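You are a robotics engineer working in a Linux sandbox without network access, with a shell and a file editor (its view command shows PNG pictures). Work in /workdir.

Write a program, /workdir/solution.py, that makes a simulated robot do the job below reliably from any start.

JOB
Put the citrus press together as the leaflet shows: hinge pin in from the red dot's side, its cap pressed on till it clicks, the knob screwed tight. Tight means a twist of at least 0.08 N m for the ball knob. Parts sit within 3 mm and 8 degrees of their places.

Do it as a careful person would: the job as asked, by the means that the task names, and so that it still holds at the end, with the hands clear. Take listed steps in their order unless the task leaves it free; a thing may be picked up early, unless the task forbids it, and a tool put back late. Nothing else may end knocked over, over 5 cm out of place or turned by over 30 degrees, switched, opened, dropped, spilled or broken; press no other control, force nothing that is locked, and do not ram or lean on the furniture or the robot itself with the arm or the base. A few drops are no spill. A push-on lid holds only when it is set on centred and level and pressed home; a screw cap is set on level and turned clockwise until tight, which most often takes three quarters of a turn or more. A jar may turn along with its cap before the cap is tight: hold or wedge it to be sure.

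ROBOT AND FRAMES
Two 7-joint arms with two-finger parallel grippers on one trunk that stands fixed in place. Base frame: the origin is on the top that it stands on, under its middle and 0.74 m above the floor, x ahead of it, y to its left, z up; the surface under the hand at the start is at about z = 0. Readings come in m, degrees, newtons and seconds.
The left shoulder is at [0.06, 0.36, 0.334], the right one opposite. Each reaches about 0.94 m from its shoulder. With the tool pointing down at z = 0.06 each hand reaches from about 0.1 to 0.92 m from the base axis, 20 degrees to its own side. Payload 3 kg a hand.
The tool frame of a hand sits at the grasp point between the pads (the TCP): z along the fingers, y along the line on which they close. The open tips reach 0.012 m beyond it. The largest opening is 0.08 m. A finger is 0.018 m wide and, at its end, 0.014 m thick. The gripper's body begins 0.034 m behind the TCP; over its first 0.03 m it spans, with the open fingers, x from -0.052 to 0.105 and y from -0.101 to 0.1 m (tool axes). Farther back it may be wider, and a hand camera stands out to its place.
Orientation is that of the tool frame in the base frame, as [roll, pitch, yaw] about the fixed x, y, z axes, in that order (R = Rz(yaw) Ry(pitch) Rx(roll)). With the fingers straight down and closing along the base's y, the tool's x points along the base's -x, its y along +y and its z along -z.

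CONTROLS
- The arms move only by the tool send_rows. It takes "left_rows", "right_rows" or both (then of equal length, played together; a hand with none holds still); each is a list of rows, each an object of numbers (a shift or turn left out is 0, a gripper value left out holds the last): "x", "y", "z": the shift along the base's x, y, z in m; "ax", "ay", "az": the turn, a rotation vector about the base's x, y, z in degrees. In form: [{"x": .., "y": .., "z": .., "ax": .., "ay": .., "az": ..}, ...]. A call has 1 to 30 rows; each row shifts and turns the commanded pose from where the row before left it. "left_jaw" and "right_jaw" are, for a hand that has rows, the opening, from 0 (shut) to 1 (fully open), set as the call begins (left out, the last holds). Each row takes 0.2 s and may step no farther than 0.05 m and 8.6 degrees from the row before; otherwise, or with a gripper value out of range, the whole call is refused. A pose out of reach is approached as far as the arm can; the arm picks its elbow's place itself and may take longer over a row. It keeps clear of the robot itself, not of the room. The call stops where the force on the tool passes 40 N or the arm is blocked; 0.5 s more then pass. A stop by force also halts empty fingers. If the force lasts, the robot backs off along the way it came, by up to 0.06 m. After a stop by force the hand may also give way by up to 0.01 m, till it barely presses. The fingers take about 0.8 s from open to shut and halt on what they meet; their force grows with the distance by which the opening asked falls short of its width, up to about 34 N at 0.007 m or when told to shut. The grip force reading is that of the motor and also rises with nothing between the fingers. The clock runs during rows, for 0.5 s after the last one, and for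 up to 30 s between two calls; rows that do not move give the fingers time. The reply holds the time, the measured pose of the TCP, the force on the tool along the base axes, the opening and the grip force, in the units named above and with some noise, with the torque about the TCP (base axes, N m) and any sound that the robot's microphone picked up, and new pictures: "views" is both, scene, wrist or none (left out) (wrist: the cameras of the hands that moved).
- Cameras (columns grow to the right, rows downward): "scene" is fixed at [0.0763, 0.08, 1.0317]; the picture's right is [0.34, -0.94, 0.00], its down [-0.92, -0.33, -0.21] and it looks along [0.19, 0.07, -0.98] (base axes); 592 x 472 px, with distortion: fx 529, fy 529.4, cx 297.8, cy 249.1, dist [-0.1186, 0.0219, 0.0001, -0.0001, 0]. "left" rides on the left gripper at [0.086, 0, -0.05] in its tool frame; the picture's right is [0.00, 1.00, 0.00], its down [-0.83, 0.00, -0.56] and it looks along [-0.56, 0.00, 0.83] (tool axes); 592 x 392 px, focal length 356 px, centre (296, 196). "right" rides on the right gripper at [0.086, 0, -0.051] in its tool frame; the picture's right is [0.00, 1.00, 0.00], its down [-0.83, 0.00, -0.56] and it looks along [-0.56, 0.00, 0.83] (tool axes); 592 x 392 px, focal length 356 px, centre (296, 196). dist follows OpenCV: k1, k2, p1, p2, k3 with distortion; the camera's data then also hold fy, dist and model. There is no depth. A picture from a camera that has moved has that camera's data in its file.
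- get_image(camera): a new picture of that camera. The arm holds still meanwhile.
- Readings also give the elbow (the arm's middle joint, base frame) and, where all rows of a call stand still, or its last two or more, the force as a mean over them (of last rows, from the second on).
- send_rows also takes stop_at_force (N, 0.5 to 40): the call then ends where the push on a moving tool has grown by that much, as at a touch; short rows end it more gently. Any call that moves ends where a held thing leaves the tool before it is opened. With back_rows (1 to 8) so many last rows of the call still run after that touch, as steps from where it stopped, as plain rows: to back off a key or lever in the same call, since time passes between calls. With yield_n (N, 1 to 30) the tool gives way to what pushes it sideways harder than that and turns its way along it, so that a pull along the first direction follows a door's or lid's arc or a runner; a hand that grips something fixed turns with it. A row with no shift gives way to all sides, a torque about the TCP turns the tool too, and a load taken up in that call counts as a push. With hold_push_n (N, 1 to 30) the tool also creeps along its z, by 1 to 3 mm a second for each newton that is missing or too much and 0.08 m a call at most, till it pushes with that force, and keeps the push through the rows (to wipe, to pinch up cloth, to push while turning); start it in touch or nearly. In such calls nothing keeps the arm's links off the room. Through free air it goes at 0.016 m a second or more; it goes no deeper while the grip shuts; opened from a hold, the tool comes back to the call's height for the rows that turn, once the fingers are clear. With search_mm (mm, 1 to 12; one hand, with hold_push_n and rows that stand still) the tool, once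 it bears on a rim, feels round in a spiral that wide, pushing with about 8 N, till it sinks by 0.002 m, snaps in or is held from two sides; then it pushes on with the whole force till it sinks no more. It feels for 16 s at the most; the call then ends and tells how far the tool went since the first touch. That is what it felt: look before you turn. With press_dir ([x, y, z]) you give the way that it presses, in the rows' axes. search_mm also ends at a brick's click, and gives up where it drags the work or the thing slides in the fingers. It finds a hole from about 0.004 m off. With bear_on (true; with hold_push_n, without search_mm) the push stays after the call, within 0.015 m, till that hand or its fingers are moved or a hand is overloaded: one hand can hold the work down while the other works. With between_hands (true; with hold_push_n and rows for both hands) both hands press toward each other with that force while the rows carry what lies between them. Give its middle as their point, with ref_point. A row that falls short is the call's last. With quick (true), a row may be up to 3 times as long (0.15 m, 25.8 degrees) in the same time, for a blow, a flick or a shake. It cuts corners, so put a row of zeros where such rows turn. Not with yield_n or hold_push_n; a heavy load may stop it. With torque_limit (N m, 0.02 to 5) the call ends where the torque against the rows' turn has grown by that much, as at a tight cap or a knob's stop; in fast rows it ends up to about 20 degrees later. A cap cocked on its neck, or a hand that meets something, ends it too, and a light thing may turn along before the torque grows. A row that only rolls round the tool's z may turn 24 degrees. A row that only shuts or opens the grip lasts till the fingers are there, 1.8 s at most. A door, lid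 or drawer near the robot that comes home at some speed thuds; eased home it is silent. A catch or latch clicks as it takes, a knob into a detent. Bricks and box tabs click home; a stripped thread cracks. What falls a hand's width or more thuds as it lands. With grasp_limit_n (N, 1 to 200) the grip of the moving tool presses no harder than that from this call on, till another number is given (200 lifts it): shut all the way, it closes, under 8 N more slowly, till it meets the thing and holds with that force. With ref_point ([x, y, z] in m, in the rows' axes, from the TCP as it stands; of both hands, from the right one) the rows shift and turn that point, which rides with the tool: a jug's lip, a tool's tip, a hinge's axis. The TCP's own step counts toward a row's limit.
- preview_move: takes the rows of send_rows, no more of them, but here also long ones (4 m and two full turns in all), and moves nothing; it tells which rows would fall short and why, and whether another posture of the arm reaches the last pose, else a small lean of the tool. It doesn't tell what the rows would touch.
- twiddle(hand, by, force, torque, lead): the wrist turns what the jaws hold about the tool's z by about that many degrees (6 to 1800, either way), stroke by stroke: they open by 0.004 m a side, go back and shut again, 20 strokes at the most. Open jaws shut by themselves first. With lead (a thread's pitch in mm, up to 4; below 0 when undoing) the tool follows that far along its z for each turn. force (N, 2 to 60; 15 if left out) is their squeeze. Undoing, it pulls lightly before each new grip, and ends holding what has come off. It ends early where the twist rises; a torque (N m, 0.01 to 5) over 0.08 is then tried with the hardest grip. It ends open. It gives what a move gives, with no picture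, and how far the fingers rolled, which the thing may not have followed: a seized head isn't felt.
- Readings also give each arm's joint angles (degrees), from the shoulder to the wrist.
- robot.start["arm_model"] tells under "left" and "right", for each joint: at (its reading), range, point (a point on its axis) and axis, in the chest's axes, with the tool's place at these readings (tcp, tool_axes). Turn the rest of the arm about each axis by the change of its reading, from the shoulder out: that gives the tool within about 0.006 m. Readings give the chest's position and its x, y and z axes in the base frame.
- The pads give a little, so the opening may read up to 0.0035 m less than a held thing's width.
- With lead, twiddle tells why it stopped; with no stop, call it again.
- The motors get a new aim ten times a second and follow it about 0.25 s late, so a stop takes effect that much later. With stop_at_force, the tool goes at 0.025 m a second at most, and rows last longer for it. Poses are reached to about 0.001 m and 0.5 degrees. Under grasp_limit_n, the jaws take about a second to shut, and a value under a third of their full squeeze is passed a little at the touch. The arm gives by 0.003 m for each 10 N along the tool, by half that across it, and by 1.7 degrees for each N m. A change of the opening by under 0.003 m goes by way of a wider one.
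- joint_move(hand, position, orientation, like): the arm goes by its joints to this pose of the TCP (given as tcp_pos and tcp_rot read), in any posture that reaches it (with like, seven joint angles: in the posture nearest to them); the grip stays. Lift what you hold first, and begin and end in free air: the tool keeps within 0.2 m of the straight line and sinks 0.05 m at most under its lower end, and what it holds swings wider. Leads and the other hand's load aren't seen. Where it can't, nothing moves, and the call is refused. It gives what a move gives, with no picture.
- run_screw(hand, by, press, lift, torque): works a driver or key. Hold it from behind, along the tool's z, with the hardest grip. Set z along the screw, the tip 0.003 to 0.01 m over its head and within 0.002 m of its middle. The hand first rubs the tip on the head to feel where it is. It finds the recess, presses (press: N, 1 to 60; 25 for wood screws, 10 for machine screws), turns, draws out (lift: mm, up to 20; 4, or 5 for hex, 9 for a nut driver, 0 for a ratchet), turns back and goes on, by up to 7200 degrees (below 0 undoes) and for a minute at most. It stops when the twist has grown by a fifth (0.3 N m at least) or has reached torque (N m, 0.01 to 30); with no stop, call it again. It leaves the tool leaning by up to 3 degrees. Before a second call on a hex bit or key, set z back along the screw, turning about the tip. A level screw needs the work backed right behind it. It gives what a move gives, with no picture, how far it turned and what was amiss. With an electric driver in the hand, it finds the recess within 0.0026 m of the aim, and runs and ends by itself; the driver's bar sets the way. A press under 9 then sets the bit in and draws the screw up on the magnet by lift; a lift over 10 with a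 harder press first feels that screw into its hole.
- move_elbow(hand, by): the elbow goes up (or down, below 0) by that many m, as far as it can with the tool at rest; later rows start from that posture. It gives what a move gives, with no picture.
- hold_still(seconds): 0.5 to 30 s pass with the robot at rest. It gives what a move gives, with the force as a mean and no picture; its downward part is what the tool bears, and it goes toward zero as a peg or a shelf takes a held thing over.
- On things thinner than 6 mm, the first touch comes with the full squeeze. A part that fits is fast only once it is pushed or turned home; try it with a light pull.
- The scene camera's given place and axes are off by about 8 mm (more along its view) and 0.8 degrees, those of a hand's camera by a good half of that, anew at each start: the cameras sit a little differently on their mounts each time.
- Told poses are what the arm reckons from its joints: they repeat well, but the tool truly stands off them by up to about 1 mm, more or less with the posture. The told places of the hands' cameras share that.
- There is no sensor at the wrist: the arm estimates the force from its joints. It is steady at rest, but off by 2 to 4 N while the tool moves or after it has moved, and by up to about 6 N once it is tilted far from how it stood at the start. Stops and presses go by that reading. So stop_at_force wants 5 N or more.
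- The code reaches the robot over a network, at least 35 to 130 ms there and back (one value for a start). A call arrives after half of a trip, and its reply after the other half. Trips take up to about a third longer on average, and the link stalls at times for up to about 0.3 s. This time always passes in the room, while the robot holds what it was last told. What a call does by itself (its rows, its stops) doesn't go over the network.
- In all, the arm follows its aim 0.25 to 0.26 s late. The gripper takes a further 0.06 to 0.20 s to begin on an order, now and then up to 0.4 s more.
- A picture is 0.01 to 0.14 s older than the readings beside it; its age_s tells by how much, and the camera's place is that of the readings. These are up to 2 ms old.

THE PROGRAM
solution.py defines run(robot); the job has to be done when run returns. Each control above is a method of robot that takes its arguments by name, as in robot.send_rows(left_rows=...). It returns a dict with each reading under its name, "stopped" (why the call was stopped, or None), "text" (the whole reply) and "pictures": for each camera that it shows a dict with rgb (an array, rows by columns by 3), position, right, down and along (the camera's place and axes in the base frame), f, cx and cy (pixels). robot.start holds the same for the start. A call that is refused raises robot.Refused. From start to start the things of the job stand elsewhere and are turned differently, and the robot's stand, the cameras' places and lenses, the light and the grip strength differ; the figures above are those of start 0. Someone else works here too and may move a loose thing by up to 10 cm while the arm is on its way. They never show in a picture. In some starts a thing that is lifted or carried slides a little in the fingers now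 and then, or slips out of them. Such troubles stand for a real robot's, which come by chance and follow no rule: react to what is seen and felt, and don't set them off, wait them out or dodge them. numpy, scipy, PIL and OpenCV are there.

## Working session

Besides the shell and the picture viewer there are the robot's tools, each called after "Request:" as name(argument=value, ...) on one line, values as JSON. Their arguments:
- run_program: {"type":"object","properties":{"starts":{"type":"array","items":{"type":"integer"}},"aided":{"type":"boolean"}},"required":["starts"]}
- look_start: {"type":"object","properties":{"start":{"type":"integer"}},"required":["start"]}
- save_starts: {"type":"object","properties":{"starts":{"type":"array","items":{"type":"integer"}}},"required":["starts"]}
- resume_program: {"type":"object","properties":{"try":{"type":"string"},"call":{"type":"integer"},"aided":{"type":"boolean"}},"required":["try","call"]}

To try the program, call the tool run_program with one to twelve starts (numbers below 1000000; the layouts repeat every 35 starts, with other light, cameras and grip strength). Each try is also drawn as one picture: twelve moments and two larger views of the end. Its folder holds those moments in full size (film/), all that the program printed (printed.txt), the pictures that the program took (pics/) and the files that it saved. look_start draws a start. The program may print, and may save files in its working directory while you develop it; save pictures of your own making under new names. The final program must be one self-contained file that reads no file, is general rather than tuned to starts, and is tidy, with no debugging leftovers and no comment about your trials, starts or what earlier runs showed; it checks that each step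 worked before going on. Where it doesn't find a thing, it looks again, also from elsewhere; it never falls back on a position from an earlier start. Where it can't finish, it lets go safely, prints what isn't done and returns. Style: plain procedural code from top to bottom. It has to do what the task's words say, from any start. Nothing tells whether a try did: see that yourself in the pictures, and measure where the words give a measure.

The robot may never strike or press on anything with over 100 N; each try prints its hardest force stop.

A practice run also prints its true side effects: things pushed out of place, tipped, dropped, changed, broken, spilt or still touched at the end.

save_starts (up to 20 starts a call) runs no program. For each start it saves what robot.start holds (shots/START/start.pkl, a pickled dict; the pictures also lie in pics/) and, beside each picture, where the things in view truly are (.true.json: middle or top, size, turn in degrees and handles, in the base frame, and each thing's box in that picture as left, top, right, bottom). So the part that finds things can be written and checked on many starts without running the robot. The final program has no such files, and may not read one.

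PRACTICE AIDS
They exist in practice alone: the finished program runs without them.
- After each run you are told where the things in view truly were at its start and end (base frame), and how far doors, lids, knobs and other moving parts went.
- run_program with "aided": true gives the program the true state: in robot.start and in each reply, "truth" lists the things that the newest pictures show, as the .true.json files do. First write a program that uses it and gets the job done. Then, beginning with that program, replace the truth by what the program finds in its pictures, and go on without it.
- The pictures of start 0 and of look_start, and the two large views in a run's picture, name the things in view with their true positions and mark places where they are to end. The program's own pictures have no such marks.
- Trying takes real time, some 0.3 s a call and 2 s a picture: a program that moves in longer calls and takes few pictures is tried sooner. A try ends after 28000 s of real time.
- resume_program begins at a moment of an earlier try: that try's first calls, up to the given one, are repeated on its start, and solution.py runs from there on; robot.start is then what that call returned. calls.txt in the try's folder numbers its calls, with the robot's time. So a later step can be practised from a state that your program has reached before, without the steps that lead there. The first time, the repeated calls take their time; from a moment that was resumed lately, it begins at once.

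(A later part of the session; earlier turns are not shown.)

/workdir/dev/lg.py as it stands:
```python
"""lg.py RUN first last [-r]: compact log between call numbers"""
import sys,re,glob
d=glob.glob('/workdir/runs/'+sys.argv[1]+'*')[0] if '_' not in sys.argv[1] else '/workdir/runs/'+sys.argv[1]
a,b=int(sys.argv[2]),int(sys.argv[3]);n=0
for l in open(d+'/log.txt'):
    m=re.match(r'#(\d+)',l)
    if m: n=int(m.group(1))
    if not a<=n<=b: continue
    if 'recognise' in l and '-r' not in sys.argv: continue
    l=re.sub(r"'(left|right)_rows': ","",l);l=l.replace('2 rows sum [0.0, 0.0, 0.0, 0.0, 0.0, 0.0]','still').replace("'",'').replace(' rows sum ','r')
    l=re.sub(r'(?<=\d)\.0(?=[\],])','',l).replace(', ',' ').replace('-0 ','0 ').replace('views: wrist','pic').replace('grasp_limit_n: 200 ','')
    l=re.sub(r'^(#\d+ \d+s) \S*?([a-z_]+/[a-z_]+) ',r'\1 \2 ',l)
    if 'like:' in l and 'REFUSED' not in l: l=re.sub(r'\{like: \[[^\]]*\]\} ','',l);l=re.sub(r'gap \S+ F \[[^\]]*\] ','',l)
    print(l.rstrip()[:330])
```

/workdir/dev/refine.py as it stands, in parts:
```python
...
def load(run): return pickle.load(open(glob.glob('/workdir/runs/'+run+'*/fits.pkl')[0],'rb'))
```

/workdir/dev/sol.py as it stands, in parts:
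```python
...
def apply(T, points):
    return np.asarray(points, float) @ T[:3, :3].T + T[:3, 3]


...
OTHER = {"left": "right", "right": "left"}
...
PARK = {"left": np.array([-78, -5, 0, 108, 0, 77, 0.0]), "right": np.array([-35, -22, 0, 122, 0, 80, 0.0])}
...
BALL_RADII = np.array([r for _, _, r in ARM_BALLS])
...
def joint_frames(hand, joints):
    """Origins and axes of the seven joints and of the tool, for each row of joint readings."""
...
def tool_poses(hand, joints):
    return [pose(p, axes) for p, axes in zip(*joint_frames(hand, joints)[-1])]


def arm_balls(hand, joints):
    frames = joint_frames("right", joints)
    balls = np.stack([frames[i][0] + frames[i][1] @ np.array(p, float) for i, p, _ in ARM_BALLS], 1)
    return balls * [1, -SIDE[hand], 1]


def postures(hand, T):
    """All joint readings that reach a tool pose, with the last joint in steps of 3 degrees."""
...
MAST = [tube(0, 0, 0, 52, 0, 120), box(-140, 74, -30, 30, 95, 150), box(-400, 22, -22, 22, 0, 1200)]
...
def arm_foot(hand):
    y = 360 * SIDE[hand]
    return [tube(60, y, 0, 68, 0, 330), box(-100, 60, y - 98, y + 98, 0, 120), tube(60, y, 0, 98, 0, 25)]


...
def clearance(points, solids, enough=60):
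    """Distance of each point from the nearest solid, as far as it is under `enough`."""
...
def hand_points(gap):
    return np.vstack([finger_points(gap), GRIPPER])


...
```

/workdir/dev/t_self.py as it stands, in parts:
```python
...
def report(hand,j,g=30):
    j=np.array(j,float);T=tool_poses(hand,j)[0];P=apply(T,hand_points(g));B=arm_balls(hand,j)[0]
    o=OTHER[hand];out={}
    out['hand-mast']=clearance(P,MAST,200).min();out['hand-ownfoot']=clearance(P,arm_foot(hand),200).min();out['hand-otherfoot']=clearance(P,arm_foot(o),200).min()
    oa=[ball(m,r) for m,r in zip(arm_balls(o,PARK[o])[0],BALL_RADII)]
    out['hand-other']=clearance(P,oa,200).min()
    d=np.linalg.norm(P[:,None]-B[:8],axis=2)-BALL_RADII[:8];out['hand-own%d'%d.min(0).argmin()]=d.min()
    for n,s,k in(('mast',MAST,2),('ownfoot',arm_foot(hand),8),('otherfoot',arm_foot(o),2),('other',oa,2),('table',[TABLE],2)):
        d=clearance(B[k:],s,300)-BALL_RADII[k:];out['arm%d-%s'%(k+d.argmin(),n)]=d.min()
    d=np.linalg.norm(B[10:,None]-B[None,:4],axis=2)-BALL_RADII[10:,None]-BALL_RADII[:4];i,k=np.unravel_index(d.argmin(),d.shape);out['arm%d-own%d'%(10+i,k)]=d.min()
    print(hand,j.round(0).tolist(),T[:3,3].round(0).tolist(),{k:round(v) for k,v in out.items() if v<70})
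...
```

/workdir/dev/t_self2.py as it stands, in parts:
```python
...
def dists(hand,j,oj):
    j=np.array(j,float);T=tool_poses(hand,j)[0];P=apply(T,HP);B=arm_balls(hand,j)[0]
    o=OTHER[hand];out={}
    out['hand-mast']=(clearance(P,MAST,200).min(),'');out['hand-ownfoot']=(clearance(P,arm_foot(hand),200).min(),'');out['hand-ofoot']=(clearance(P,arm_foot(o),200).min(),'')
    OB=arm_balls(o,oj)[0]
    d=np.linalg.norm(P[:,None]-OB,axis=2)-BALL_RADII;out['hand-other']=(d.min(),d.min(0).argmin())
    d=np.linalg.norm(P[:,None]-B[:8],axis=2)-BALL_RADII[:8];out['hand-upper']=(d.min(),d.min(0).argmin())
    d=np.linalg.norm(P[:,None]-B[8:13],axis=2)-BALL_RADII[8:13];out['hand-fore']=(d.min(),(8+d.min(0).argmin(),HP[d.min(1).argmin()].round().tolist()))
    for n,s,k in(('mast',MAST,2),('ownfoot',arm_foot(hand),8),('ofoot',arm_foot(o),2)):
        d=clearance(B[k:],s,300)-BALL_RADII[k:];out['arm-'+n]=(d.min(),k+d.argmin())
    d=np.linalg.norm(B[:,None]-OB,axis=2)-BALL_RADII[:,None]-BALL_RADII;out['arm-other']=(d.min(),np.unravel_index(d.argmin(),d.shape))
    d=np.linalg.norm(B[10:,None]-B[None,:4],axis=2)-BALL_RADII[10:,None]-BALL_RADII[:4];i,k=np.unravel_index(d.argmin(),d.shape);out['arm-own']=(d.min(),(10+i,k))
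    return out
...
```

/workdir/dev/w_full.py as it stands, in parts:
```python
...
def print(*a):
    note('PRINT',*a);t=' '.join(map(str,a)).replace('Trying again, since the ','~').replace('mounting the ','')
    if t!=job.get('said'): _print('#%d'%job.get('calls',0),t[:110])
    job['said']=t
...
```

Request:
run_program(starts=[1,2,4,5,6,7,8,9,10,11,12,14])

```text
start 1: the program ran to its end; ended at 864 s after 440 calls; force stops 0; side effects: cp knob is still touched; picture: runs/033_start1/film.png
truly, at the start (base frame, m): green press stand middle [0.399, 0.197, 0.08], turned -74.0 degrees; juice cup middle [0.184, 0.393, 0.031], turned 179.0 degrees; juice funnel middle [0.415, 0.34, 0.016], turned 95.0 degrees; reamer cone middle [0.217, 0.05, 0.018], turned -27.0 degrees; press lever middle [0.279, 0.391, 0.031], turned 9.0 degrees; hinge pin middle [0.364, -0.006, 0.02], turned -57.0 degrees; pin cap middle [0.345, 0.043, 0.02], turned 89.0 degrees; ball knob middle [0.261, 0.2, 0.015], turned 12.0 degrees; salt mill leaflet middle [0.622, -0.363, 0.133], turned -91.0 degrees; mill spindle middle [0.455, -0.416, 0.027], turned -90.0 degrees; spindle rest middle [0.455, -0.457, 0.014], turned -90.0 degrees; brass band middle [0.43, -0.235, 0.004], turned -90.0 degrees; citrus press leaflet middle [0.622, 0.243, 0.133], turned -90.0 degrees; hexagon drive nut middle [0.41, -0.15, 0.007], turned -80.0 degrees; mill foot middle [0.34, -0.33, 0.015], turned -90.0 degrees; mill head middle [0.335, -0.435, 0.019], turned -90.0 degrees
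truly, at the end (base frame, m): green press stand middle [0.399, 0.197, 0.08], turned -74.0 degrees; juice cup middle [0.383, 0.192, 0.043], turned 31.0 degrees; juice funnel middle [0.38, 0.205, 0.098], turned 106.0 degrees; reamer cone middle [0.384, 0.192, 0.121], turned -43.0 degrees; press lever middle [0.364, 0.187, 0.137], turned -74.0 degrees; hinge pin middle [0.449, 0.209, 0.149], turned 14.0 degrees; pin cap middle [0.442, 0.234, 0.149], turned 16.0 degrees; ball knob middle [0.196, 0.163, 0.06], turned 64.0 degrees; pin rest middle [0.357, 0.011, 0.01], turned -68.0 degrees; guide bush middle [0.32, -0.15, 0.009], turned -90.0 degrees; hexagon drive nut middle [0.41, -0.15, 0.007], turned -80.0 degrees; burr ring middle [0.335, -0.23, 0.014], turned -55.0 degrees; citrus press leaflet middle [0.622, 0.243, 0.133], turned -90.0 degrees
#54 ~right hand fell short.
#69 Trying again, since no free way for the right arm.
#124 ~hand has no room to mount the cup.
#421 Trying again, since no free way for the right arm.
#440 Giving up, since a step failed too often.
#440 Trying again, since no free way for the right arm.
#440 Giving up, since a step failed too often.
#440 Not done: knob.
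#440 real 1503 s, cpu 211 s

start 2: the program ran to its end; ended at 505 s after 258 calls; force stops 0; side effects: none; picture: runs/033_start2/film.png
truly, at the start (base frame, m): green press stand middle [0.365, 0.42, 0.08], turned -107.0 degrees; juice cup middle [0.221, 0.41, 0.031], turned -139.0 degrees; juice funnel middle [0.316, 0.653, 0.016], turned 171.0 degrees; press lever middle [0.107, 0.651, 0.031], turned -67.0 degrees; hinge pin middle [0.309, 0.218, 0.02], turned -84.0 degrees; pin cap middle [0.314, 0.27, 0.02], turned 62.0 degrees; ball knob middle [0.122, 0.493, 0.015], turned 177.0 degrees; salt mill leaflet middle [0.574, -0.16, 0.133], turned -90.0 degrees; hexagon drive nut middle [0.36, 0.05, 0.007], turned -80.0 degrees; brass band middle [0.38, -0.035, 0.004], turned -90.0 degrees; citrus press leaflet middle [0.572, 0.438, 0.133], turned -89.0 degrees; pin rest middle [0.311, 0.236, 0.01], turned -96.0 degrees; guide bush middle [0.27, 0.05, 0.009], turned -90.0 degrees; burr ring middle [0.285, -0.03, 0.014], turned -55.0 degrees
truly, at the end (base frame, m): green press stand middle [0.365, 0.42, 0.08], turned -107.0 degrees; juice cup middle [0.35, 0.424, 0.043], turned -45.0 degrees; juice funnel middle [0.354, 0.437, 0.098], turned 74.0 degrees; reamer cone middle [0.351, 0.424, 0.121], turned 103.0 degrees; press lever middle [0.225, 0.589, 0.031], turned 0.0 degrees; hinge pin middle [0.309, 0.218, 0.02], turned -84.0 degrees; pin cap middle [0.314, 0.27, 0.02], turned 62.0 degrees; ball knob middle [0.122, 0.493, 0.015], turned 177.0 degrees
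#207 ~lever does not sit in the fingers as it should.
#247 ~stand is not where it was.
#255 Giving up, since a step failed too often.
#258 Not done: lever, pin, cap, knob.
#258 real 838 s, cpu 98 s

start 4: the program ran to its end; ended at 693 s after 293 calls; force stops 0; side effects: none; picture: runs/033_start4/film.png
truly, at the start (base frame, m): green press stand middle [0.381, 0.451, 0.08], turned -86.0 degrees; juice cup middle [0.372, 0.721, 0.031], turned -9.0 degrees; juice funnel middle [0.416, 0.605, 0.016], turned 124.0 degrees; reamer cone middle [0.228, 0.374, 0.018], turned 130.0 degrees; press lever middle [0.179, 0.62, 0.031], turned 143.0 degrees; hinge pin middle [0.437, 0.22, 0.02], turned -71.0 degrees; pin cap middle [0.43, 0.272, 0.02], turned 75.0 degrees; ball knob middle [0.262, 0.271, 0.015], turned 125.0 degrees; citrus press leaflet middle [0.599, 0.469, 0.133], turned -90.0 degrees; salt mill leaflet middle [0.624, -0.11, 0.133], turned -90.0 degrees; brass band middle [0.43, 0.015, 0.004], turned -90.0 degrees; hexagon drive nut middle [0.41, 0.1, 0.007], turned -80.0 degrees; burr ring middle [0.335, 0.02, 0.014], turned -55.0 degrees; mill foot middle [0.34, -0.08, 0.015], turned -90.0 degrees; guide bush middle [0.32, 0.1, 0.009], turned -90.0 degrees; mill spindle middle [0.455, -0.166, 0.027], turned -90.0 degrees
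truly, at the end (base frame, m): green press stand middle [0.303, 0.47, 0.08], turned -86.0 degrees; juice cup middle [0.287, 0.469, 0.043], turned -30.0 degrees; juice funnel middle [0.286, 0.482, 0.098], turned 94.0 degrees; reamer cone middle [0.228, 0.374, 0.018], turned 130.0 degrees; press lever middle [0.165, 0.149, 0.031], turned 30.0 degrees; hinge pin middle [0.437, 0.22, 0.02], turned -71.0 degrees; pin cap middle [0.43, 0.272, 0.02], turned 75.0 degrees; ball knob middle [0.262, 0.271, 0.015], turned 125.0 degrees; pin rest middle [0.435, 0.238, 0.01], turned -82.0 degrees; guide bush middle [0.32, 0.1, 0.009], turned -90.0 degrees; hexagon drive nut middle [0.41, 0.1, 0.007], turned -80.0 degrees; burr ring middle [0.335, 0.02, 0.014], turned -55.0 degrees; citrus press leaflet middle [0.599, 0.469, 0.133], turned -90.0 degrees; brass band middle [0.43, 0.015, 0.004], turned -90.0 degrees
#32 ~stand is not where it was.
#147 ~funnel does not sit in the fingers as it should.
#185 Trying again, since joint_move was refused: it found no way there; nothing moved.
#245 ~right hand fell short.
#259 Trying again, since no free way for the right arm.
#276 ~right hand fell short.
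#276 Giving up, since a step failed too often.
#277 ~right hand fell short.
#286 Giving up, since a step failed too often.
#286 Not done: reamer, lever, pin, cap, knob.
#286 real 1282 s, cpu 274 s

start 5: the program ran to its end; ended at 511 s after 91 calls; force stops 0; side effects: none; picture: runs/033_start5/film.png
truly, at the start (base frame, m): green press stand middle [0.159, 0.153, 0.08], turned 92.0 degrees; juice cup middle [0.024, 0.19, 0.031], turned -62.0 degrees; juice funnel middle [0.379, 0.13, 0.016], turned -106.0 degrees; reamer cone middle [0.404, -0.04, 0.018], turned -86.0 degrees; press lever middle [0.314, 0.326, 0.031], turned 49.0 degrees; hinge pin middle [0.29, -0.034, 0.02], turned -107.0 degrees; pin cap middle [0.314, 0.012, 0.02], turned 39.0 degrees; ball knob middle [0.385, -0.2, 0.015], turned -77.0 degrees; citrus press leaflet middle [0.559, 0.202, 0.133], turned -89.0 degrees; pin rest middle [0.298, -0.018, 0.01], turned -118.0 degrees
truly, at the end (base frame, m): green press stand middle [0.159, 0.153, 0.08], turned 92.0 degrees; juice cup middle [0.024, 0.19, 0.031], turned -62.0 degrees; juice funnel middle [0.379, 0.13, 0.016], turned -106.0 degrees; reamer cone middle [0.404, -0.04, 0.018], turned -86.0 degrees; press lever middle [0.314, 0.326, 0.031], turned 49.0 degrees; hinge pin middle [0.29, -0.034, 0.02], turned -107.0 degrees; pin cap middle [0.314, 0.012, 0.02], turned 39.0 degrees; ball knob middle [0.385, -0.2, 0.015], turned -77.0 degrees; salt mill leaflet middle [0.574, -0.46, 0.133], turned -90.0 degrees; mill spindle middle [0.405, -0.516, 0.027], turned -90.0 degrees
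#53 ~hands find no room to mount the cup.
#89 Giving up, since a step failed too often.
#91 Not done: cup, funnel, reamer, lever, pin, cap, knob.
#91 real 3081 s, cpu 1802 s

start 6: the program ran to its end; ended at 642 s after 302 calls; force stops 0; side effects: none; picture: runs/033_start6/film.png
truly, at the start (base frame, m): green press stand middle [0.234, 0.119, 0.08], turned -80.0 degrees; juice cup middle [0.223, 0.319, 0.031], turned 180.0 degrees; juice funnel middle [0.326, 0.368, 0.016], turned 173.0 degrees; reamer cone middle [0.375, 0.077, 0.018], turned -92.0 degrees; press lever middle [0.366, 0.258, 0.031], turned -95.0 degrees; hinge pin middle [0.336, -0.098, 0.02], turned -81.0 degrees; pin cap middle [0.338, -0.046, 0.02], turned 65.0 degrees; ball knob middle [0.393, 0.161, 0.015], turned -160.0 degrees; citrus press leaflet middle [0.592, 0.087, 0.133], turned -89.0 degrees; pin rest middle [0.337, -0.08, 0.01], turned -92.0 degrees
truly, at the end (base frame, m): green press stand middle [0.187, 0.139, 0.08], turned -76.0 degrees; juice cup middle [0.172, 0.135, 0.043], turned 138.0 degrees; juice funnel middle [0.187, -0.049, 0.016], turned 60.0 degrees; reamer cone middle [0.375, 0.077, 0.018], turned -92.0 degrees; press lever middle [0.366, 0.258, 0.031], turned -95.0 degrees; hinge pin middle [0.336, -0.098, 0.02], turned -81.0 degrees; pin cap middle [0.338, -0.046, 0.02], turned 65.0 degrees; ball knob middle [0.393, 0.161, 0.015], turned -160.0 degrees; mill spindle middle [0.455, -0.516, 0.027], turned -90.0 degrees
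#25 ~stand is not where it was.
#238 Trying again, since joint_move was refused: it found no way there; nothing moved.
#245 ~stand is not where it was.
#284 Trying again, since joint_move was refused: it found no way there; nothing moved.
#288 ~stand is not where it was.
#297 Giving up, since a step failed too often.
#300 Not done: funnel, reamer, lever, pin, cap, knob.
#300 real 982 s, cpu 112 s

start 7: the program ran to its end; ended at 963 s after 425 calls; force stops 0; side effects: none; picture: runs/033_start7/film.png
truly, at the start (base frame, m): green press stand middle [0.37, 0.081, 0.08], turned -93.0 degrees; juice cup middle [0.186, 0.336, 0.031], turned 91.0 degrees; juice funnel middle [0.349, 0.353, 0.016], turned 16.0 degrees; reamer cone middle [0.198, -0.067, 0.018], turned -114.0 degrees; press lever middle [0.303, 0.236, 0.031], turned -85.0 degrees; hinge pin middle [0.362, -0.091, 0.02], turned -90.0 degrees; pin cap middle [0.372, -0.04, 0.02], turned 56.0 degrees; ball knob middle [0.085, 0.182, 0.015], turned -47.0 degrees; salt mill leaflet middle [0.574, -0.46, 0.133], turned -90.0 degrees; citrus press leaflet middle [0.565, 0.173, 0.133], turned -91.0 degrees; brass band middle [0.38, -0.335, 0.004], turned -90.0 degrees; mill spindle middle [0.405, -0.516, 0.027], turned -90.0 degrees; hexagon drive nut middle [0.36, -0.25, 0.007], turned -80.0 degrees; spindle rest middle [0.405, -0.557, 0.014], turned -90.0 degrees; burr ring middle [0.285, -0.33, 0.014], turned -55.0 degrees; mill foot middle [0.29, -0.43, 0.015], turned -90.0 degrees
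truly, at the end (base frame, m): green press stand middle [0.37, 0.081, 0.08], turned -93.0 degrees; juice cup middle [0.354, 0.082, 0.043], turned 142.0 degrees; juice funnel middle [0.355, 0.095, 0.098], turned 87.0 degrees; reamer cone middle [0.355, 0.082, 0.121], turned -146.0 degrees; press lever middle [0.334, 0.084, 0.137], turned -94.0 degrees; hinge pin middle [0.422, 0.076, 0.149], turned 177.0 degrees; pin cap middle [0.423, 0.102, 0.149], turned 177.0 degrees; ball knob middle [0.251, 0.09, 0.171], turned -6.0 degrees; salt mill leaflet middle [0.574, -0.46, 0.133], turned -90.0 degrees; mill spindle middle [0.405, -0.516, 0.027], turned -90.0 degrees
#126 ~funnel does not sit in the fingers as it should.
#374 Trying again, since no free way for the right arm.
#425 The citrus press is put together.
#425 real 1650 s, cpu 139 s

start 8: the program ran to its end; ended at 817 s after 436 calls; force stops 0; side effects: none; picture: runs/033_start8/film.png
truly, at the start (base frame, m): green press stand middle [0.352, 0.083, 0.08], turned -89.0 degrees; juice cup middle [0.163, 0.239, 0.031], turned -3.0 degrees; juice funnel middle [0.389, 0.333, 0.016], turned -15.0 degrees; reamer cone middle [0.169, 0.133, 0.018], turned -107.0 degrees; press lever middle [0.339, 0.212, 0.031], turned 77.0 degrees; hinge pin middle [0.24, -0.085, 0.02], turned -92.0 degrees; pin cap middle [0.252, -0.034, 0.02], turned 54.0 degrees; ball knob middle [0.38, -0.058, 0.015], turned -158.0 degrees; citrus press leaflet middle [0.557, 0.045, 0.133], turned -89.0 degrees; pin rest middle [0.244, -0.067, 0.01], turned -103.0 degrees; hexagon drive nut middle [0.36, -0.25, 0.007], turned -80.0 degrees; guide bush middle [0.27, -0.25, 0.009], turned -90.0 degrees
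truly, at the end (base frame, m): green press stand middle [0.352, 0.083, 0.08], turned -89.0 degrees; juice cup middle [0.337, 0.082, 0.043], turned 155.0 degrees; juice funnel middle [0.334, 0.095, 0.098], turned 95.0 degrees; reamer cone middle [0.335, 0.081, 0.121], turned 16.0 degrees; press lever middle [0.339, 0.212, 0.031], turned 77.0 degrees; hinge pin middle [0.24, -0.085, 0.02], turned -92.0 degrees; pin cap middle [0.252, -0.034, 0.02], turned 54.0 degrees; ball knob middle [0.38, -0.058, 0.015], turned -158.0 degrees; salt mill leaflet middle [0.574, -0.46, 0.133], turned -90.0 degrees; mill spindle middle [0.405, -0.516, 0.027], turned -90.0 degrees
#166 ~reamer stopped 7 mm from its place.
#174 ~reamer stopped 6 mm from its place.
#208 ~reamer does not sit in the fingers as it should.
#248 ~reamer cannot be found.
#435 Giving up, since a step failed too often.
#436 Not done: reamer, lever, pin, cap, knob.
#436 real 1158 s, cpu 96 s

start 9: the program ran to its end; ended at 612 s after 156 calls; force stops 0; side effects: none; picture: runs/033_start9/film.png
truly, at the start (base frame, m): green press stand middle [0.426, 0.146, 0.08], turned -91.0 degrees; juice cup middle [0.178, 0.442, 0.031], turned 153.0 degrees; juice funnel middle [0.413, 0.357, 0.016], turned 8.0 degrees; reamer cone middle [0.262, 0.11, 0.018], turned -120.0 degrees; press lever middle [0.368, 0.259, 0.031], turned -93.0 degrees; hinge pin middle [0.46, -0.01, 0.02], turned -72.0 degrees; pin cap middle [0.454, 0.042, 0.02], turned 74.0 degrees; ball knob middle [0.221, -0.081, 0.015], turned -75.0 degrees; citrus press leaflet middle [0.624, 0.19, 0.133], turned -90.0 degrees; pin rest middle [0.458, 0.008, 0.01], turned -83.0 degrees; hexagon drive nut middle [0.41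, -0.2, 0.007], turned -80.0 degrees; guide bush middle [0.32, -0.2, 0.009], turned -90.0 degrees
truly, at the end (base frame, m): green press stand middle [0.426, 0.146, 0.08], turned -91.0 degrees; juice cup middle [0.41, 0.146, 0.043], turned -1.0 degrees; juice funnel middle [0.41, 0.159, 0.098], turned 89.0 degrees; reamer cone middle [0.41, 0.146, 0.121], turned 163.0 degrees; press lever middle [0.368, 0.259, 0.031], turned -93.0 degrees; hinge pin middle [0.46, -0.01, 0.02], turned -72.0 degrees; pin cap middle [0.454, 0.042, 0.02], turned 74.0 degrees; ball knob middle [0.221, -0.081, 0.015], turned -75.0 degrees
#48 ~cup is not where it was.
#135 ~hands find no room to mount the lever.
#153 Giving up, since a step failed too often.
#156 Not done: lever, pin, cap, knob.
#156 real 2402 s, cpu 1081 s

start 10: the program ran to its end; ended at 576 s after 297 calls; force stops 0; side effects: none; picture: runs/033_start10/film.png
truly, at the start (base frame, m): green press stand middle [0.346, 0.113, 0.08], turned -42.0 degrees; juice cup middle [0.196, 0.267, 0.031], turned 56.0 degrees; juice funnel middle [0.321, 0.325, 0.016], turned 78.0 degrees; reamer cone middle [0.165, 0.161, 0.018], turned 121.0 degrees; press lever middle [0.42, 0.323, 0.031], turned 175.0 degrees; hinge pin middle [0.297, -0.072, 0.02], turned -69.0 degrees; pin cap middle [0.288, -0.021, 0.02], turned 77.0 degrees; ball knob middle [0.384, -0.053, 0.015], turned -122.0 degrees; citrus press leaflet middle [0.584, 0.204, 0.133], turned -90.0 degrees
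truly, at the end (base frame, m): green press stand middle [0.346, 0.113, 0.08], turned -42.0 degrees; juice cup middle [0.336, 0.101, 0.043], turned -28.0 degrees; juice funnel middle [0.326, 0.11, 0.098], turned 138.0 degrees; reamer cone middle [0.336, 0.101, 0.121], turned -133.0 degrees; press lever middle [0.321, 0.086, 0.137], turned -43.0 degrees; hinge pin middle [0.27, 0.3, 0.006], turned 90.0 degrees; pin cap middle [0.288, -0.021, 0.02], turned 78.0 degrees; ball knob middle [0.384, -0.053, 0.015], turned -122.0 degrees; salt mill leaflet middle [0.574, -0.46, 0.133], turned -90.0 degrees; mill spindle middle [0.405, -0.516, 0.027], turned -90.0 degrees
#206 ~hand has no room to mount the pin.
#210 Trying again, since joint_move was refused: it found no way there; nothing moved.
#248 ~hand has no room to mount the pin.
#291 Giving up, since a step failed too often.
#296 Not done: pin, cap, knob.
#296 real 940 s, cpu 97 s

start 11: the program ran to its end; ended at 645 s after 337 calls; force stops 0; side effects: none; picture: runs/033_start11/film.png
truly, at the start (base frame, m): green press stand middle [0.26, 0.158, 0.08], turned 73.0 degrees; juice cup middle [0.197, 0.327, 0.031], turned 157.0 degrees; juice funnel middle [0.333, 0.393, 0.016], turned -40.0 degrees; reamer cone middle [0.257, -0.118, 0.018], turned 124.0 degrees; press lever middle [0.36, 0.285, 0.031], turned -90.0 degrees; hinge pin middle [0.378, -0.049, 0.02], turned -54.0 degrees; pin cap middle [0.356, -0.002, 0.02], turned 92.0 degrees; ball knob middle [0.193, -0.024, 0.015], turned 40.0 degrees; pin rest middle [0.37, -0.033, 0.01], turned -65.0 degrees; citrus press leaflet middle [0.601, 0.224, 0.133], turned -98.0 degrees
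truly, at the end (base frame, m): green press stand middle [0.26, 0.158, 0.08], turned 73.0 degrees; juice funnel middle [0.271, 0.141, 0.098], turned -107.0 degrees; reamer cone middle [0.276, 0.154, 0.121], turned -31.0 degrees; press lever middle [0.293, 0.146, 0.137], turned 71.0 degrees; hinge pin middle [0.329, 0.33, 0.006], turned 150.0 degrees; pin cap middle [0.356, -0.002, 0.02], turned 93.0 degrees; ball knob middle [0.193, -0.024, 0.015], turned 40.0 degrees
#223 ~hand has no room to mount the pin.
#262 ~left hand was stopped: stopped in row 1 (left hand): the held thing left the tool; the commanded pose is now 
#287 ~hand has no room to mount the pin.
#293 ~right hand was stopped: stopped in row 4 (right hand): the held thing left the tool; the commanded pose is no
#324 ~hand has no room to mount the pin.
#324 Giving up, since a step failed too often.
#337 Not done: pin, cap, knob.
#337 real 952 s, cpu 96 s

start 12: the program ran to its end; ended at 789 s after 266 calls; force stops 0; side effects: none; picture: runs/033_start12/film.png
truly, at the start (base frame, m): green press stand middle [0.213, 0.081, 0.08], turned 154.0 degrees; juice cup middle [0.281, 0.397, 0.031], turned -148.0 degrees; juice funnel middle [0.43, 0.365, 0.016], turned -171.0 degrees; reamer cone middle [0.413, 0.087, 0.018], turned -56.0 degrees; press lever middle [0.329, 0.252, 0.031], turned -94.0 degrees; hinge pin middle [0.433, -0.069, 0.02], turned -74.0 degrees; pin cap middle [0.428, -0.017, 0.02], turned 72.0 degrees; ball knob middle [0.304, -0.052, 0.015], turned 48.0 degrees; citrus press leaflet middle [0.617, 0.183, 0.133], turned -92.0 degrees; pin rest middle [0.431, -0.051, 0.01], turned -85.0 degrees; hexagon drive nut middle [0.41, -0.2, 0.007],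 turned -80.0 degrees; guide bush middle [0.32, -0.2, 0.009], turned -90.0 degrees; brass band middle [0.43, -0.285, 0.004], turned -90.0 degrees
truly, at the end (base frame, m): green press stand middle [0.213, 0.081, 0.08], turned 154.0 degrees; juice funnel middle [0.232, 0.089, 0.098], turned -26.0 degrees; reamer cone middle [0.221, 0.095, 0.121], turned 161.0 degrees; press lever middle [0.23, 0.113, 0.137], turned 154.0 degrees; hinge pin middle [0.188, 0.035, 0.149], turned 94.0 degrees; pin cap middle [0.428, -0.017, 0.02], turned 73.0 degrees; ball knob middle [0.304, -0.052, 0.015], turned 48.0 degrees
#244 ~cap is not where it was.
#247 ~hands find no room to mount the cap.
#263 Giving up, since a step failed too often.
#266 Not done: cap, knob.
#266 real 4064 s, cpu 2597 s

start 14: the program ran to its end; ended at 170 s after 73 calls; force stops 0; side effects: none; picture: runs/033_start14/film.png
truly, at the start (base frame, m): green press stand middle [0.335, 0.184, 0.08], turned -77.0 degrees; juice cup middle [0.199, 0.332, 0.031], turned 72.0 degrees; juice funnel middle [0.353, 0.334, 0.016], turned 19.0 degrees; reamer cone middle [0.453, 0.052, 0.018], turned 166.0 degrees; press lever middle [0.171, 0.157, 0.031], turned 166.0 degrees; hinge pin middle [0.349, -0.084, 0.02], turned -58.0 degrees; pin cap middle [0.331, -0.035, 0.02], turned 88.0 degrees; ball knob middle [0.339, -0.194, 0.015], turned -15.0 degrees; citrus press leaflet middle [0.624, 0.14, 0.133], turned -90.0 degrees; pin rest middle [0.343, -0.067, 0.01], turned -69.0 degrees
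truly, at the end (base frame, m): green press stand middle [0.335, 0.184, 0.08], turned -77.0 degrees; juice cup middle [0.199, 0.332, 0.031], turned 72.0 degrees; juice funnel middle [0.353, 0.334, 0.016], turned 19.0 degrees; reamer cone middle [0.453, 0.052, 0.018], turned 166.0 degrees; press lever middle [0.171, 0.157, 0.031], turned 166.0 degrees; hinge pin middle [0.349, -0.084, 0.02], turned -58.0 degrees; pin cap middle [0.331, -0.035, 0.02], turned 88.0 degrees; ball knob middle [0.339, -0.194, 0.015], turned -15.0 degrees; pin rest middle [0.343, -0.067, 0.01], turned -69.0 degrees
#54 ~right hand fell short.
#63 Giving up, since a step failed too often.
#64 ~right hand fell short.
#73 Giving up, since a step failed too often.
#73 Not done: cup, funnel, reamer, lever, pin, cap, knob.
#73 real 364 s, cpu 54 s
```

```bash
cd /workdir/dev; python3 lg.py 033_start14 46 57; echo; python3 lg.py 033_start1 46 56 | cut -c1-260; echo;  python3 lg.py 033_start1 412 423 | cut -c1-200; echo; python3 lg.py 033_start4 240 246 | cut -c1-300;  python3 lg.py 033_start4 272 278 | cut -c1-300
```

```text
#46 142s set_out/swing r -> [582.9 -253.2 386.3] J [-19 -14 33 129 -15 48 -53]
#47 144s set_out/swing r -> [590.2 47.8 317.6] J [-2 17 44 110 -38 40 -114]
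#48 146s set_out/swing r -> [458.3 308 268.6] J [14 48 56 92 -60 32 -176]
#49 148s set_out/swing r -> [216.7 298.9 107.8] J [12 71 66 107 -70 33 -193]
#50 149s fetch/jaws r {still right_jaw: 0.925} -> [217 298.9 107.8] gap 74.0 F [-0.8 0.7 3]
#51 150s fetch/look r {still pic} -> [217 298.9 107.8] gap 74.0 F [-1 0.6 3.1]
   FIT2 locate {cup: [0.58 0.2 0 0 0 -0.89] slack: [0.02 0 -0.04 0 -0.01 0]} {cup: 0.88}
#52 152s fetch/move r {2r[-17.9 32.8 0.7 0 0 -0.9]} -> [203.6 324 109] gap 74.0 F [0 -1.3 2.4]  right hand out of reach approached as far as the arm can: row 2 (row 2: the arm would meet the robots body; short by 0.009 m and 0.0 degrees)
#53 152s fetch/look r {still pic} -> [203.7 323.9 109] gap 74.0 F [-0.9 -1.6 2.5]
   FIT3 locate {cup: [-0.05 0.05 0 0 0 -0.31] slack: [0.03 0 -0.06 0 0 -0]} {cup: 0.86}
#54 154s fetch/move r {1r[-4.4 7.7 -0.3 0.1 -0.2 -0.8]} -> [203.7 323.9 109] gap 74.0 F [-0.8 -1.6 2.4]  right hand out of reach approached as far as the arm can: row 1 (row 1: the arm would meet the robots body; short by 0.009 m and 1.0 degrees)
PRINT Trying again since the right hand fell short.
#55 154s back_out/move r {4r[13.6 -25.1 -1 0 -0.1 0.9]} -> [203.7 323.9 109] gap 74.0 F [-0.9 -1.7 2.3]  right hand out of reach approached as far as the arm can: row 1 (row 1: the arm would meet the robots body; short by 0.009 m and 0.0 degrees)
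PRINT Trying again since the right hand fell short.
#56 155s back_out/move r {4r[13.6 -25.1 -1 0 -0.1 0.9]} -> [203.7 323.9 109] gap 74.0 F [-0.8 -1.6 2.2]  right hand out of reach approached as far as the arm can: row 1 (row 1: the arm would meet the robots body; short by 0.009 m and 0.0 degrees)
PRINT Trying again since the right hand fell short.
#57 156s back_out/move r {4r[13.6 -25.1 -1 0 -0.1 0.9]} -> [203.7 323.9 109] gap 74.0 F [-0.8 -1.7 2.1]  right hand out of reach approached as far as the arm can: row 1 (row 1: the arm would meet the robots body; short by 0.009 m and 0.0 degrees)
PRINT Trying again since the right hand fell short.

#46 144s park/swing l -> [332.3 610.9 432.3] J [-41 -23 -1 125 -2 94 -2]
#47 146s park/swing l -> [172.7 883.6 443.7] J [-76 -5 -2 108 0 77 0]
#48 148s set_out/swing r -> [590.6 -198.3 423.3] J [-12 -12 29 123 -3 51 30]
#49 151s set_out/swing r -> [558.9 93.3 333] J [4 20 42 102 -13 50 56]
#50 153s set_out/swing r -> [400 325.3 227.4] J [24 52 52 81 -25 50 84]
#51 155s set_out/swing r -> [233 364.6 96] J [26 76 61 83 -20 44 100]
#52 156s fetch/jaws r {still right_jaw: 0.925} -> [232.9 364.7 96] gap 74.1 F [-0.2 -1.8 0.6]
#53 157s fetch/look r {still pic} -> [233 364.7 96] gap 74.1 F [0.2 -1.6 0.5]
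   FIT2 locate {cup: [-1.52 0.37 0 0 0 -0.16] slack: [0.14 0 -0.14 -0.01 0 -0.01]} {cup: 0.93}
#54 158s fetch/move r {3r[-49.2 28.5 12.7 0 0.1 -0.2]} -> [201.2 382.6 103.5] gap 74.1 F [0.5 -1.2 -0.4]  right hand out of reach approached as far as the arm can: row 3 (row 3: the arm would meet the robots body; short by 0.019 m and 0.0 degrees)
PRINT Trying again since the right hand fell short.
#55 160s back_out/move r {3r[31.4 -17.9 -7.7 0 -0.4 0.1]} -> [231.7 365.2 96.4] gap 74.1 F [-0.5 0 0.2]
== advance cup checkpoint 55
#56 162s park/swing r -> [330.4 297.2 160.2] J [19 58 56 89 -18 51 88]

#412 807s back_out/move r {10r[0.2 0.5 110 0.2 -0.1 -0.2]} -> [195.4 164.7 129.6] gap 38.8 F [0.7 0 -0.8]
== advance knob checkpoint 412
#413 809s park/swing r -> [246.9 -14.4 145.8] J [26 -7 36 159 -100 20 -76]
#414 811s park/swing r -> [483.3 -258.6 229.6] J [4 -13 17 154 -61 37 -67]
#415 813s park/swing r -> [428.2 -539.5 283.3] J [-24 -20 5 148 -23 54 -57]
#416 816s park/swing r -> [419.6 -610.9 465.2] J [-36 -22 0 122 0 80 -0]
#417 817s set_out/swing l -> [496.9 593.4 415.2] J [-48 -1 18 105 4 92 9]
#418 820s set_out/swing l -> [481.9 196.3 410.5] J [-20 3 38 102 8 108 18]
#419 822s look_down/look l {still pic} -> [481.5 194.8 410.4] gap 27.4 F [-2.5 2 0.5]
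  >> plan_next knob right mounts=True cost=0.9 tilt=0 cpu 1
#420 824s park/swing l -> [494.9 595.9 414.3] J [-41 -1 11 105 4 92 9]
#421 826s park/swing l -> [169.8 883.7 442.8] J [-77 -5 -2 108 0 77 -0]
PRINT Trying again since no free way for the right arm.
== advance knob checkpoint 421
#422 832s set_out/swing l -> [493.8 596.9 414.9] J [-49 -1 18 105 5 92 9]
#423 835s set_out/swing l -> [482 196.6 410.5] J [-21 3 38 102 8 108 18]

#240 591s set_out/swing r -> [546.3 72.1 205.9] J [10 28 39 109 -56 51 -137]
#241 593s set_out/swing r -> [431.3 289.2 184] J [17 53 55 92 -65 45 -182]
#242 594s set_out/swing r -> [245.8 340.1 94.6] J [17 79 68 95 -70 38 -198]
#243 595s fetch/jaws r {still right_jaw: 0.725} -> [246.3 341 94.6] gap 58.1 F [0.5 0.7 -0.2]
#244 596s fetch/look r {still pic} -> [246.3 341 94.6] gap 58.1 F [0.5 -0.1 -0.2]
   FIT55 locate {reamer: [0.44 0.23 0 0 0 -0.45] slack: [-0.04 0 0.07 0 0 -0]} {reamer: 0.88}
#245 597s fetch/move r {2r[-18 33.2 -14.3 0 0 -0.4]} -> [232.9 364.5 84.8] gap 58.1 F [0.7 0.4 -0.2]  right hand out of reach approached as far as the arm can: row 2 (row 2: the arm would meet the robots body; short by 0.011 m and 0.0 degrees)
PRINT Trying again since the right hand fell short.
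#246 598s back_out/move r {2r[13.5 -23.4 10.1 0 0 0]} -> [246.2 341.1 94.5] gap 58.1 F [1.5 -1 1.1]
== advance reamer checkpoint 246
#272 682s fetch/jaws r {still right_jaw: 0.725} -> [254.9 326 94.8] gap 58.1 F [0.8 -1.6 2]
#273 683s fetch/look r {still pic} -> [254.9 325.9 94.9] gap 58.1 F [1.1 -2 1.5]
   FIT56 locate {reamer: [-0.05 0.09 0 0 0 -0.45] slack: [-0.01 0 0.01 0 0 -0]} {reamer: 0.89}
#274 684s fetch/move r {3r[-27.1 48.5 -14.7 0 0 -0.4]} -> [228.7 373 80.7] gap 58.1 F [1 -0.3 0.3]
#275 685s fetch/look r {still pic} -> [228.3 373 80.5] gap 58.1 F [1.1 -0.4 0.5]
   FIT57 locate {reamer: [-0.12 -0.13 0 0 0 -0.11] slack: [0.08 0 -0.08 0 0 -0]} {reamer: 0.88}
#276 686s fetch/move r {2r[-0.3 0.2 -30 0 0 -0.2]} -> [228.4 373.2 69.8] gap 58.1 F [0.5 -1.1 0.9]  right hand out of reach approached as far as the arm can: row 1 (row 1: the arm would meet the robots body; short by 0.004 m and 0.0 degrees)
PRINT Trying again since the right hand fell short.
PRINT Giving up since a step failed too often.
#277 687s back_out/move r {5r[26.8 -47.4 25 -0.1 0.1 0.1]} -> [228.4 373.3 69.4] gap 58.1 F [1 0.1 1]  right hand out of reach approached as far as the arm can: row 1 (row 1: the arm would meet the robots body; short by 0.011 m and 0.0 degrees)
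PRINT Trying again since the right hand fell short.
#278 687s back_out/move r {5r[26.8 -47.5 25.4 -0.1 0.1 0.2]} -> [228.4 373.2 69.4] gap 58.1 F [1.1 -0.2 1]  right hand out of reach approached as far as the arm can: row 1 (row 1: the arm would meet the robots body; short by 0.011 m and 0.0 degrees)
PRINT Trying again since the right hand fell short.
```

```bash
cd /workdir/dev && cat > t_self5.py <<'EOF'
from sol import *
import pickle
def rep(hand,j,g):
    T=tool_poses(hand,j)[0];P=apply(T,hand_points(g));B=arm_balls(hand,j)[0];o=OTHER[hand];OB=arm_balls(o,PARK[o])[0];out={}
    d=np.linalg.norm(P[:,None]-OB,axis=2)-BALL_RADII;out['hand-other%d'%d.min(0).argmin()]=d.min()
    out['hand-ofoot']=clearance(P,arm_foot(o),200).min();out['hand-mast']=clearance(P,MAST,200).min()
    d=np.linalg.norm(B[:,None]-OB,axis=2)-BALL_RADII[:,None]-BALL_RADII;out['arm%d-other%d'%np.unravel_index(d.argmin(),d.shape)]=d.min()
    for n,s,k in(('mast',MAST,4),('ownfoot',arm_foot(hand),10),('ofoot',arm_foot(o),4)):
        d=clearance(B[k:],s,300)-BALL_RADII[k:];out['arm%d-%s'%(k+d.argmin(),n)]=d.min()
    print(hand,j.round(0).astype(int).tolist(),T[:3,3].round(0).tolist(),{k:round(v) for k,v in out.items() if v<90},'elbow',joint_frames(hand,j)[3][0][0].round())
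for r,c in(('033_start1',55),('033_start4',246)):
    J=pickle.load(open('/workdir/runs/%s/cp_%d.pkl'%(r,c),'rb'))
    for j in J['shunned']['right']: rep('right',j,70)
import glob,json
for r,j,p in [('14',[12,71,66,107,-70,33,-193],(203.7,323.9,109))]:
    T=tool_poses('right',np.array(j,float))[0];T[:3,3]=p;Js=postures('right',T)
    for k in abs(Js-j).max(1).argsort()[:6]: rep('right',Js[k],74)
EOF
python3 t_self5.py; head -c 1500 ../runs/033_start14/pics/$(ls ../runs/033_start14/pics | tail -2 | head -1)
```

```text
right [30, 76, 61, 81, -20, 42, 102] [202.0, 383.0, 104.0] {'hand-other1': 53, 'hand-ofoot': 37, 'arm14-other1': 48} elbow [ 299. -141.  374.]
right [22, 80, 67, 89, -69, 39, -199] [233.0, 365.0, 85.0] {'hand-other1': 82, 'hand-ofoot': 28, 'arm18-other1': 76} elbow [ 325. -170.  355.]
right [17, 72, 66, 102, -69, 34, -192] [204.0, 324.0, 109.0] {'hand-other1': 52, 'hand-ofoot': 33, 'arm18-other1': 61} elbow [ 335. -196.  399.]
right [20, 66, 61, 103, -62, 29, -195] [204.0, 324.0, 109.0] {'hand-other1': 52, 'hand-ofoot': 33, 'arm18-other1': 61} elbow [ 322. -188.  424.]
right [13, 84, 75, 101, -82, 44, -189] [204.0, 324.0, 109.0] {'hand-other1': 52, 'hand-ofoot': 33, 'arm18-other1': 61} elbow [ 350. -211.  348.]
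right [22, 62, 57, 104, -55, 26, -198] [204.0, 324.0, 109.0] {'hand-other1': 52, 'hand-ofoot': 33, 'arm18-other1': 61} elbow [ 311. -181.  441.]
right [25, 59, 54, 104, -49, 23, -201] [204.0, 324.0, 109.0] {'hand-other1': 52, 'hand-ofoot': 33, 'arm18-other1': 61} elbow [ 302. -176.  453.]
right [27, 57, 52, 105, -44, 21, -204] [204.0, 324.0, 109.0] {'hand-other1': 52, 'hand-ofoot': 33, 'arm18-other1': 61} elbow [ 293. -171.  463.]
{"position": [0.1798, 0.3665, 0.1954], "right": [0.8756, 0.4832, -0.0003], "down": [0.4819, -0.8732, 0.0735], "along": [0.0353, -0.0645, -0.9973], "f": 356.1, "cx": 296.0, "cy": 196.0, "age_s": 0.042}
```

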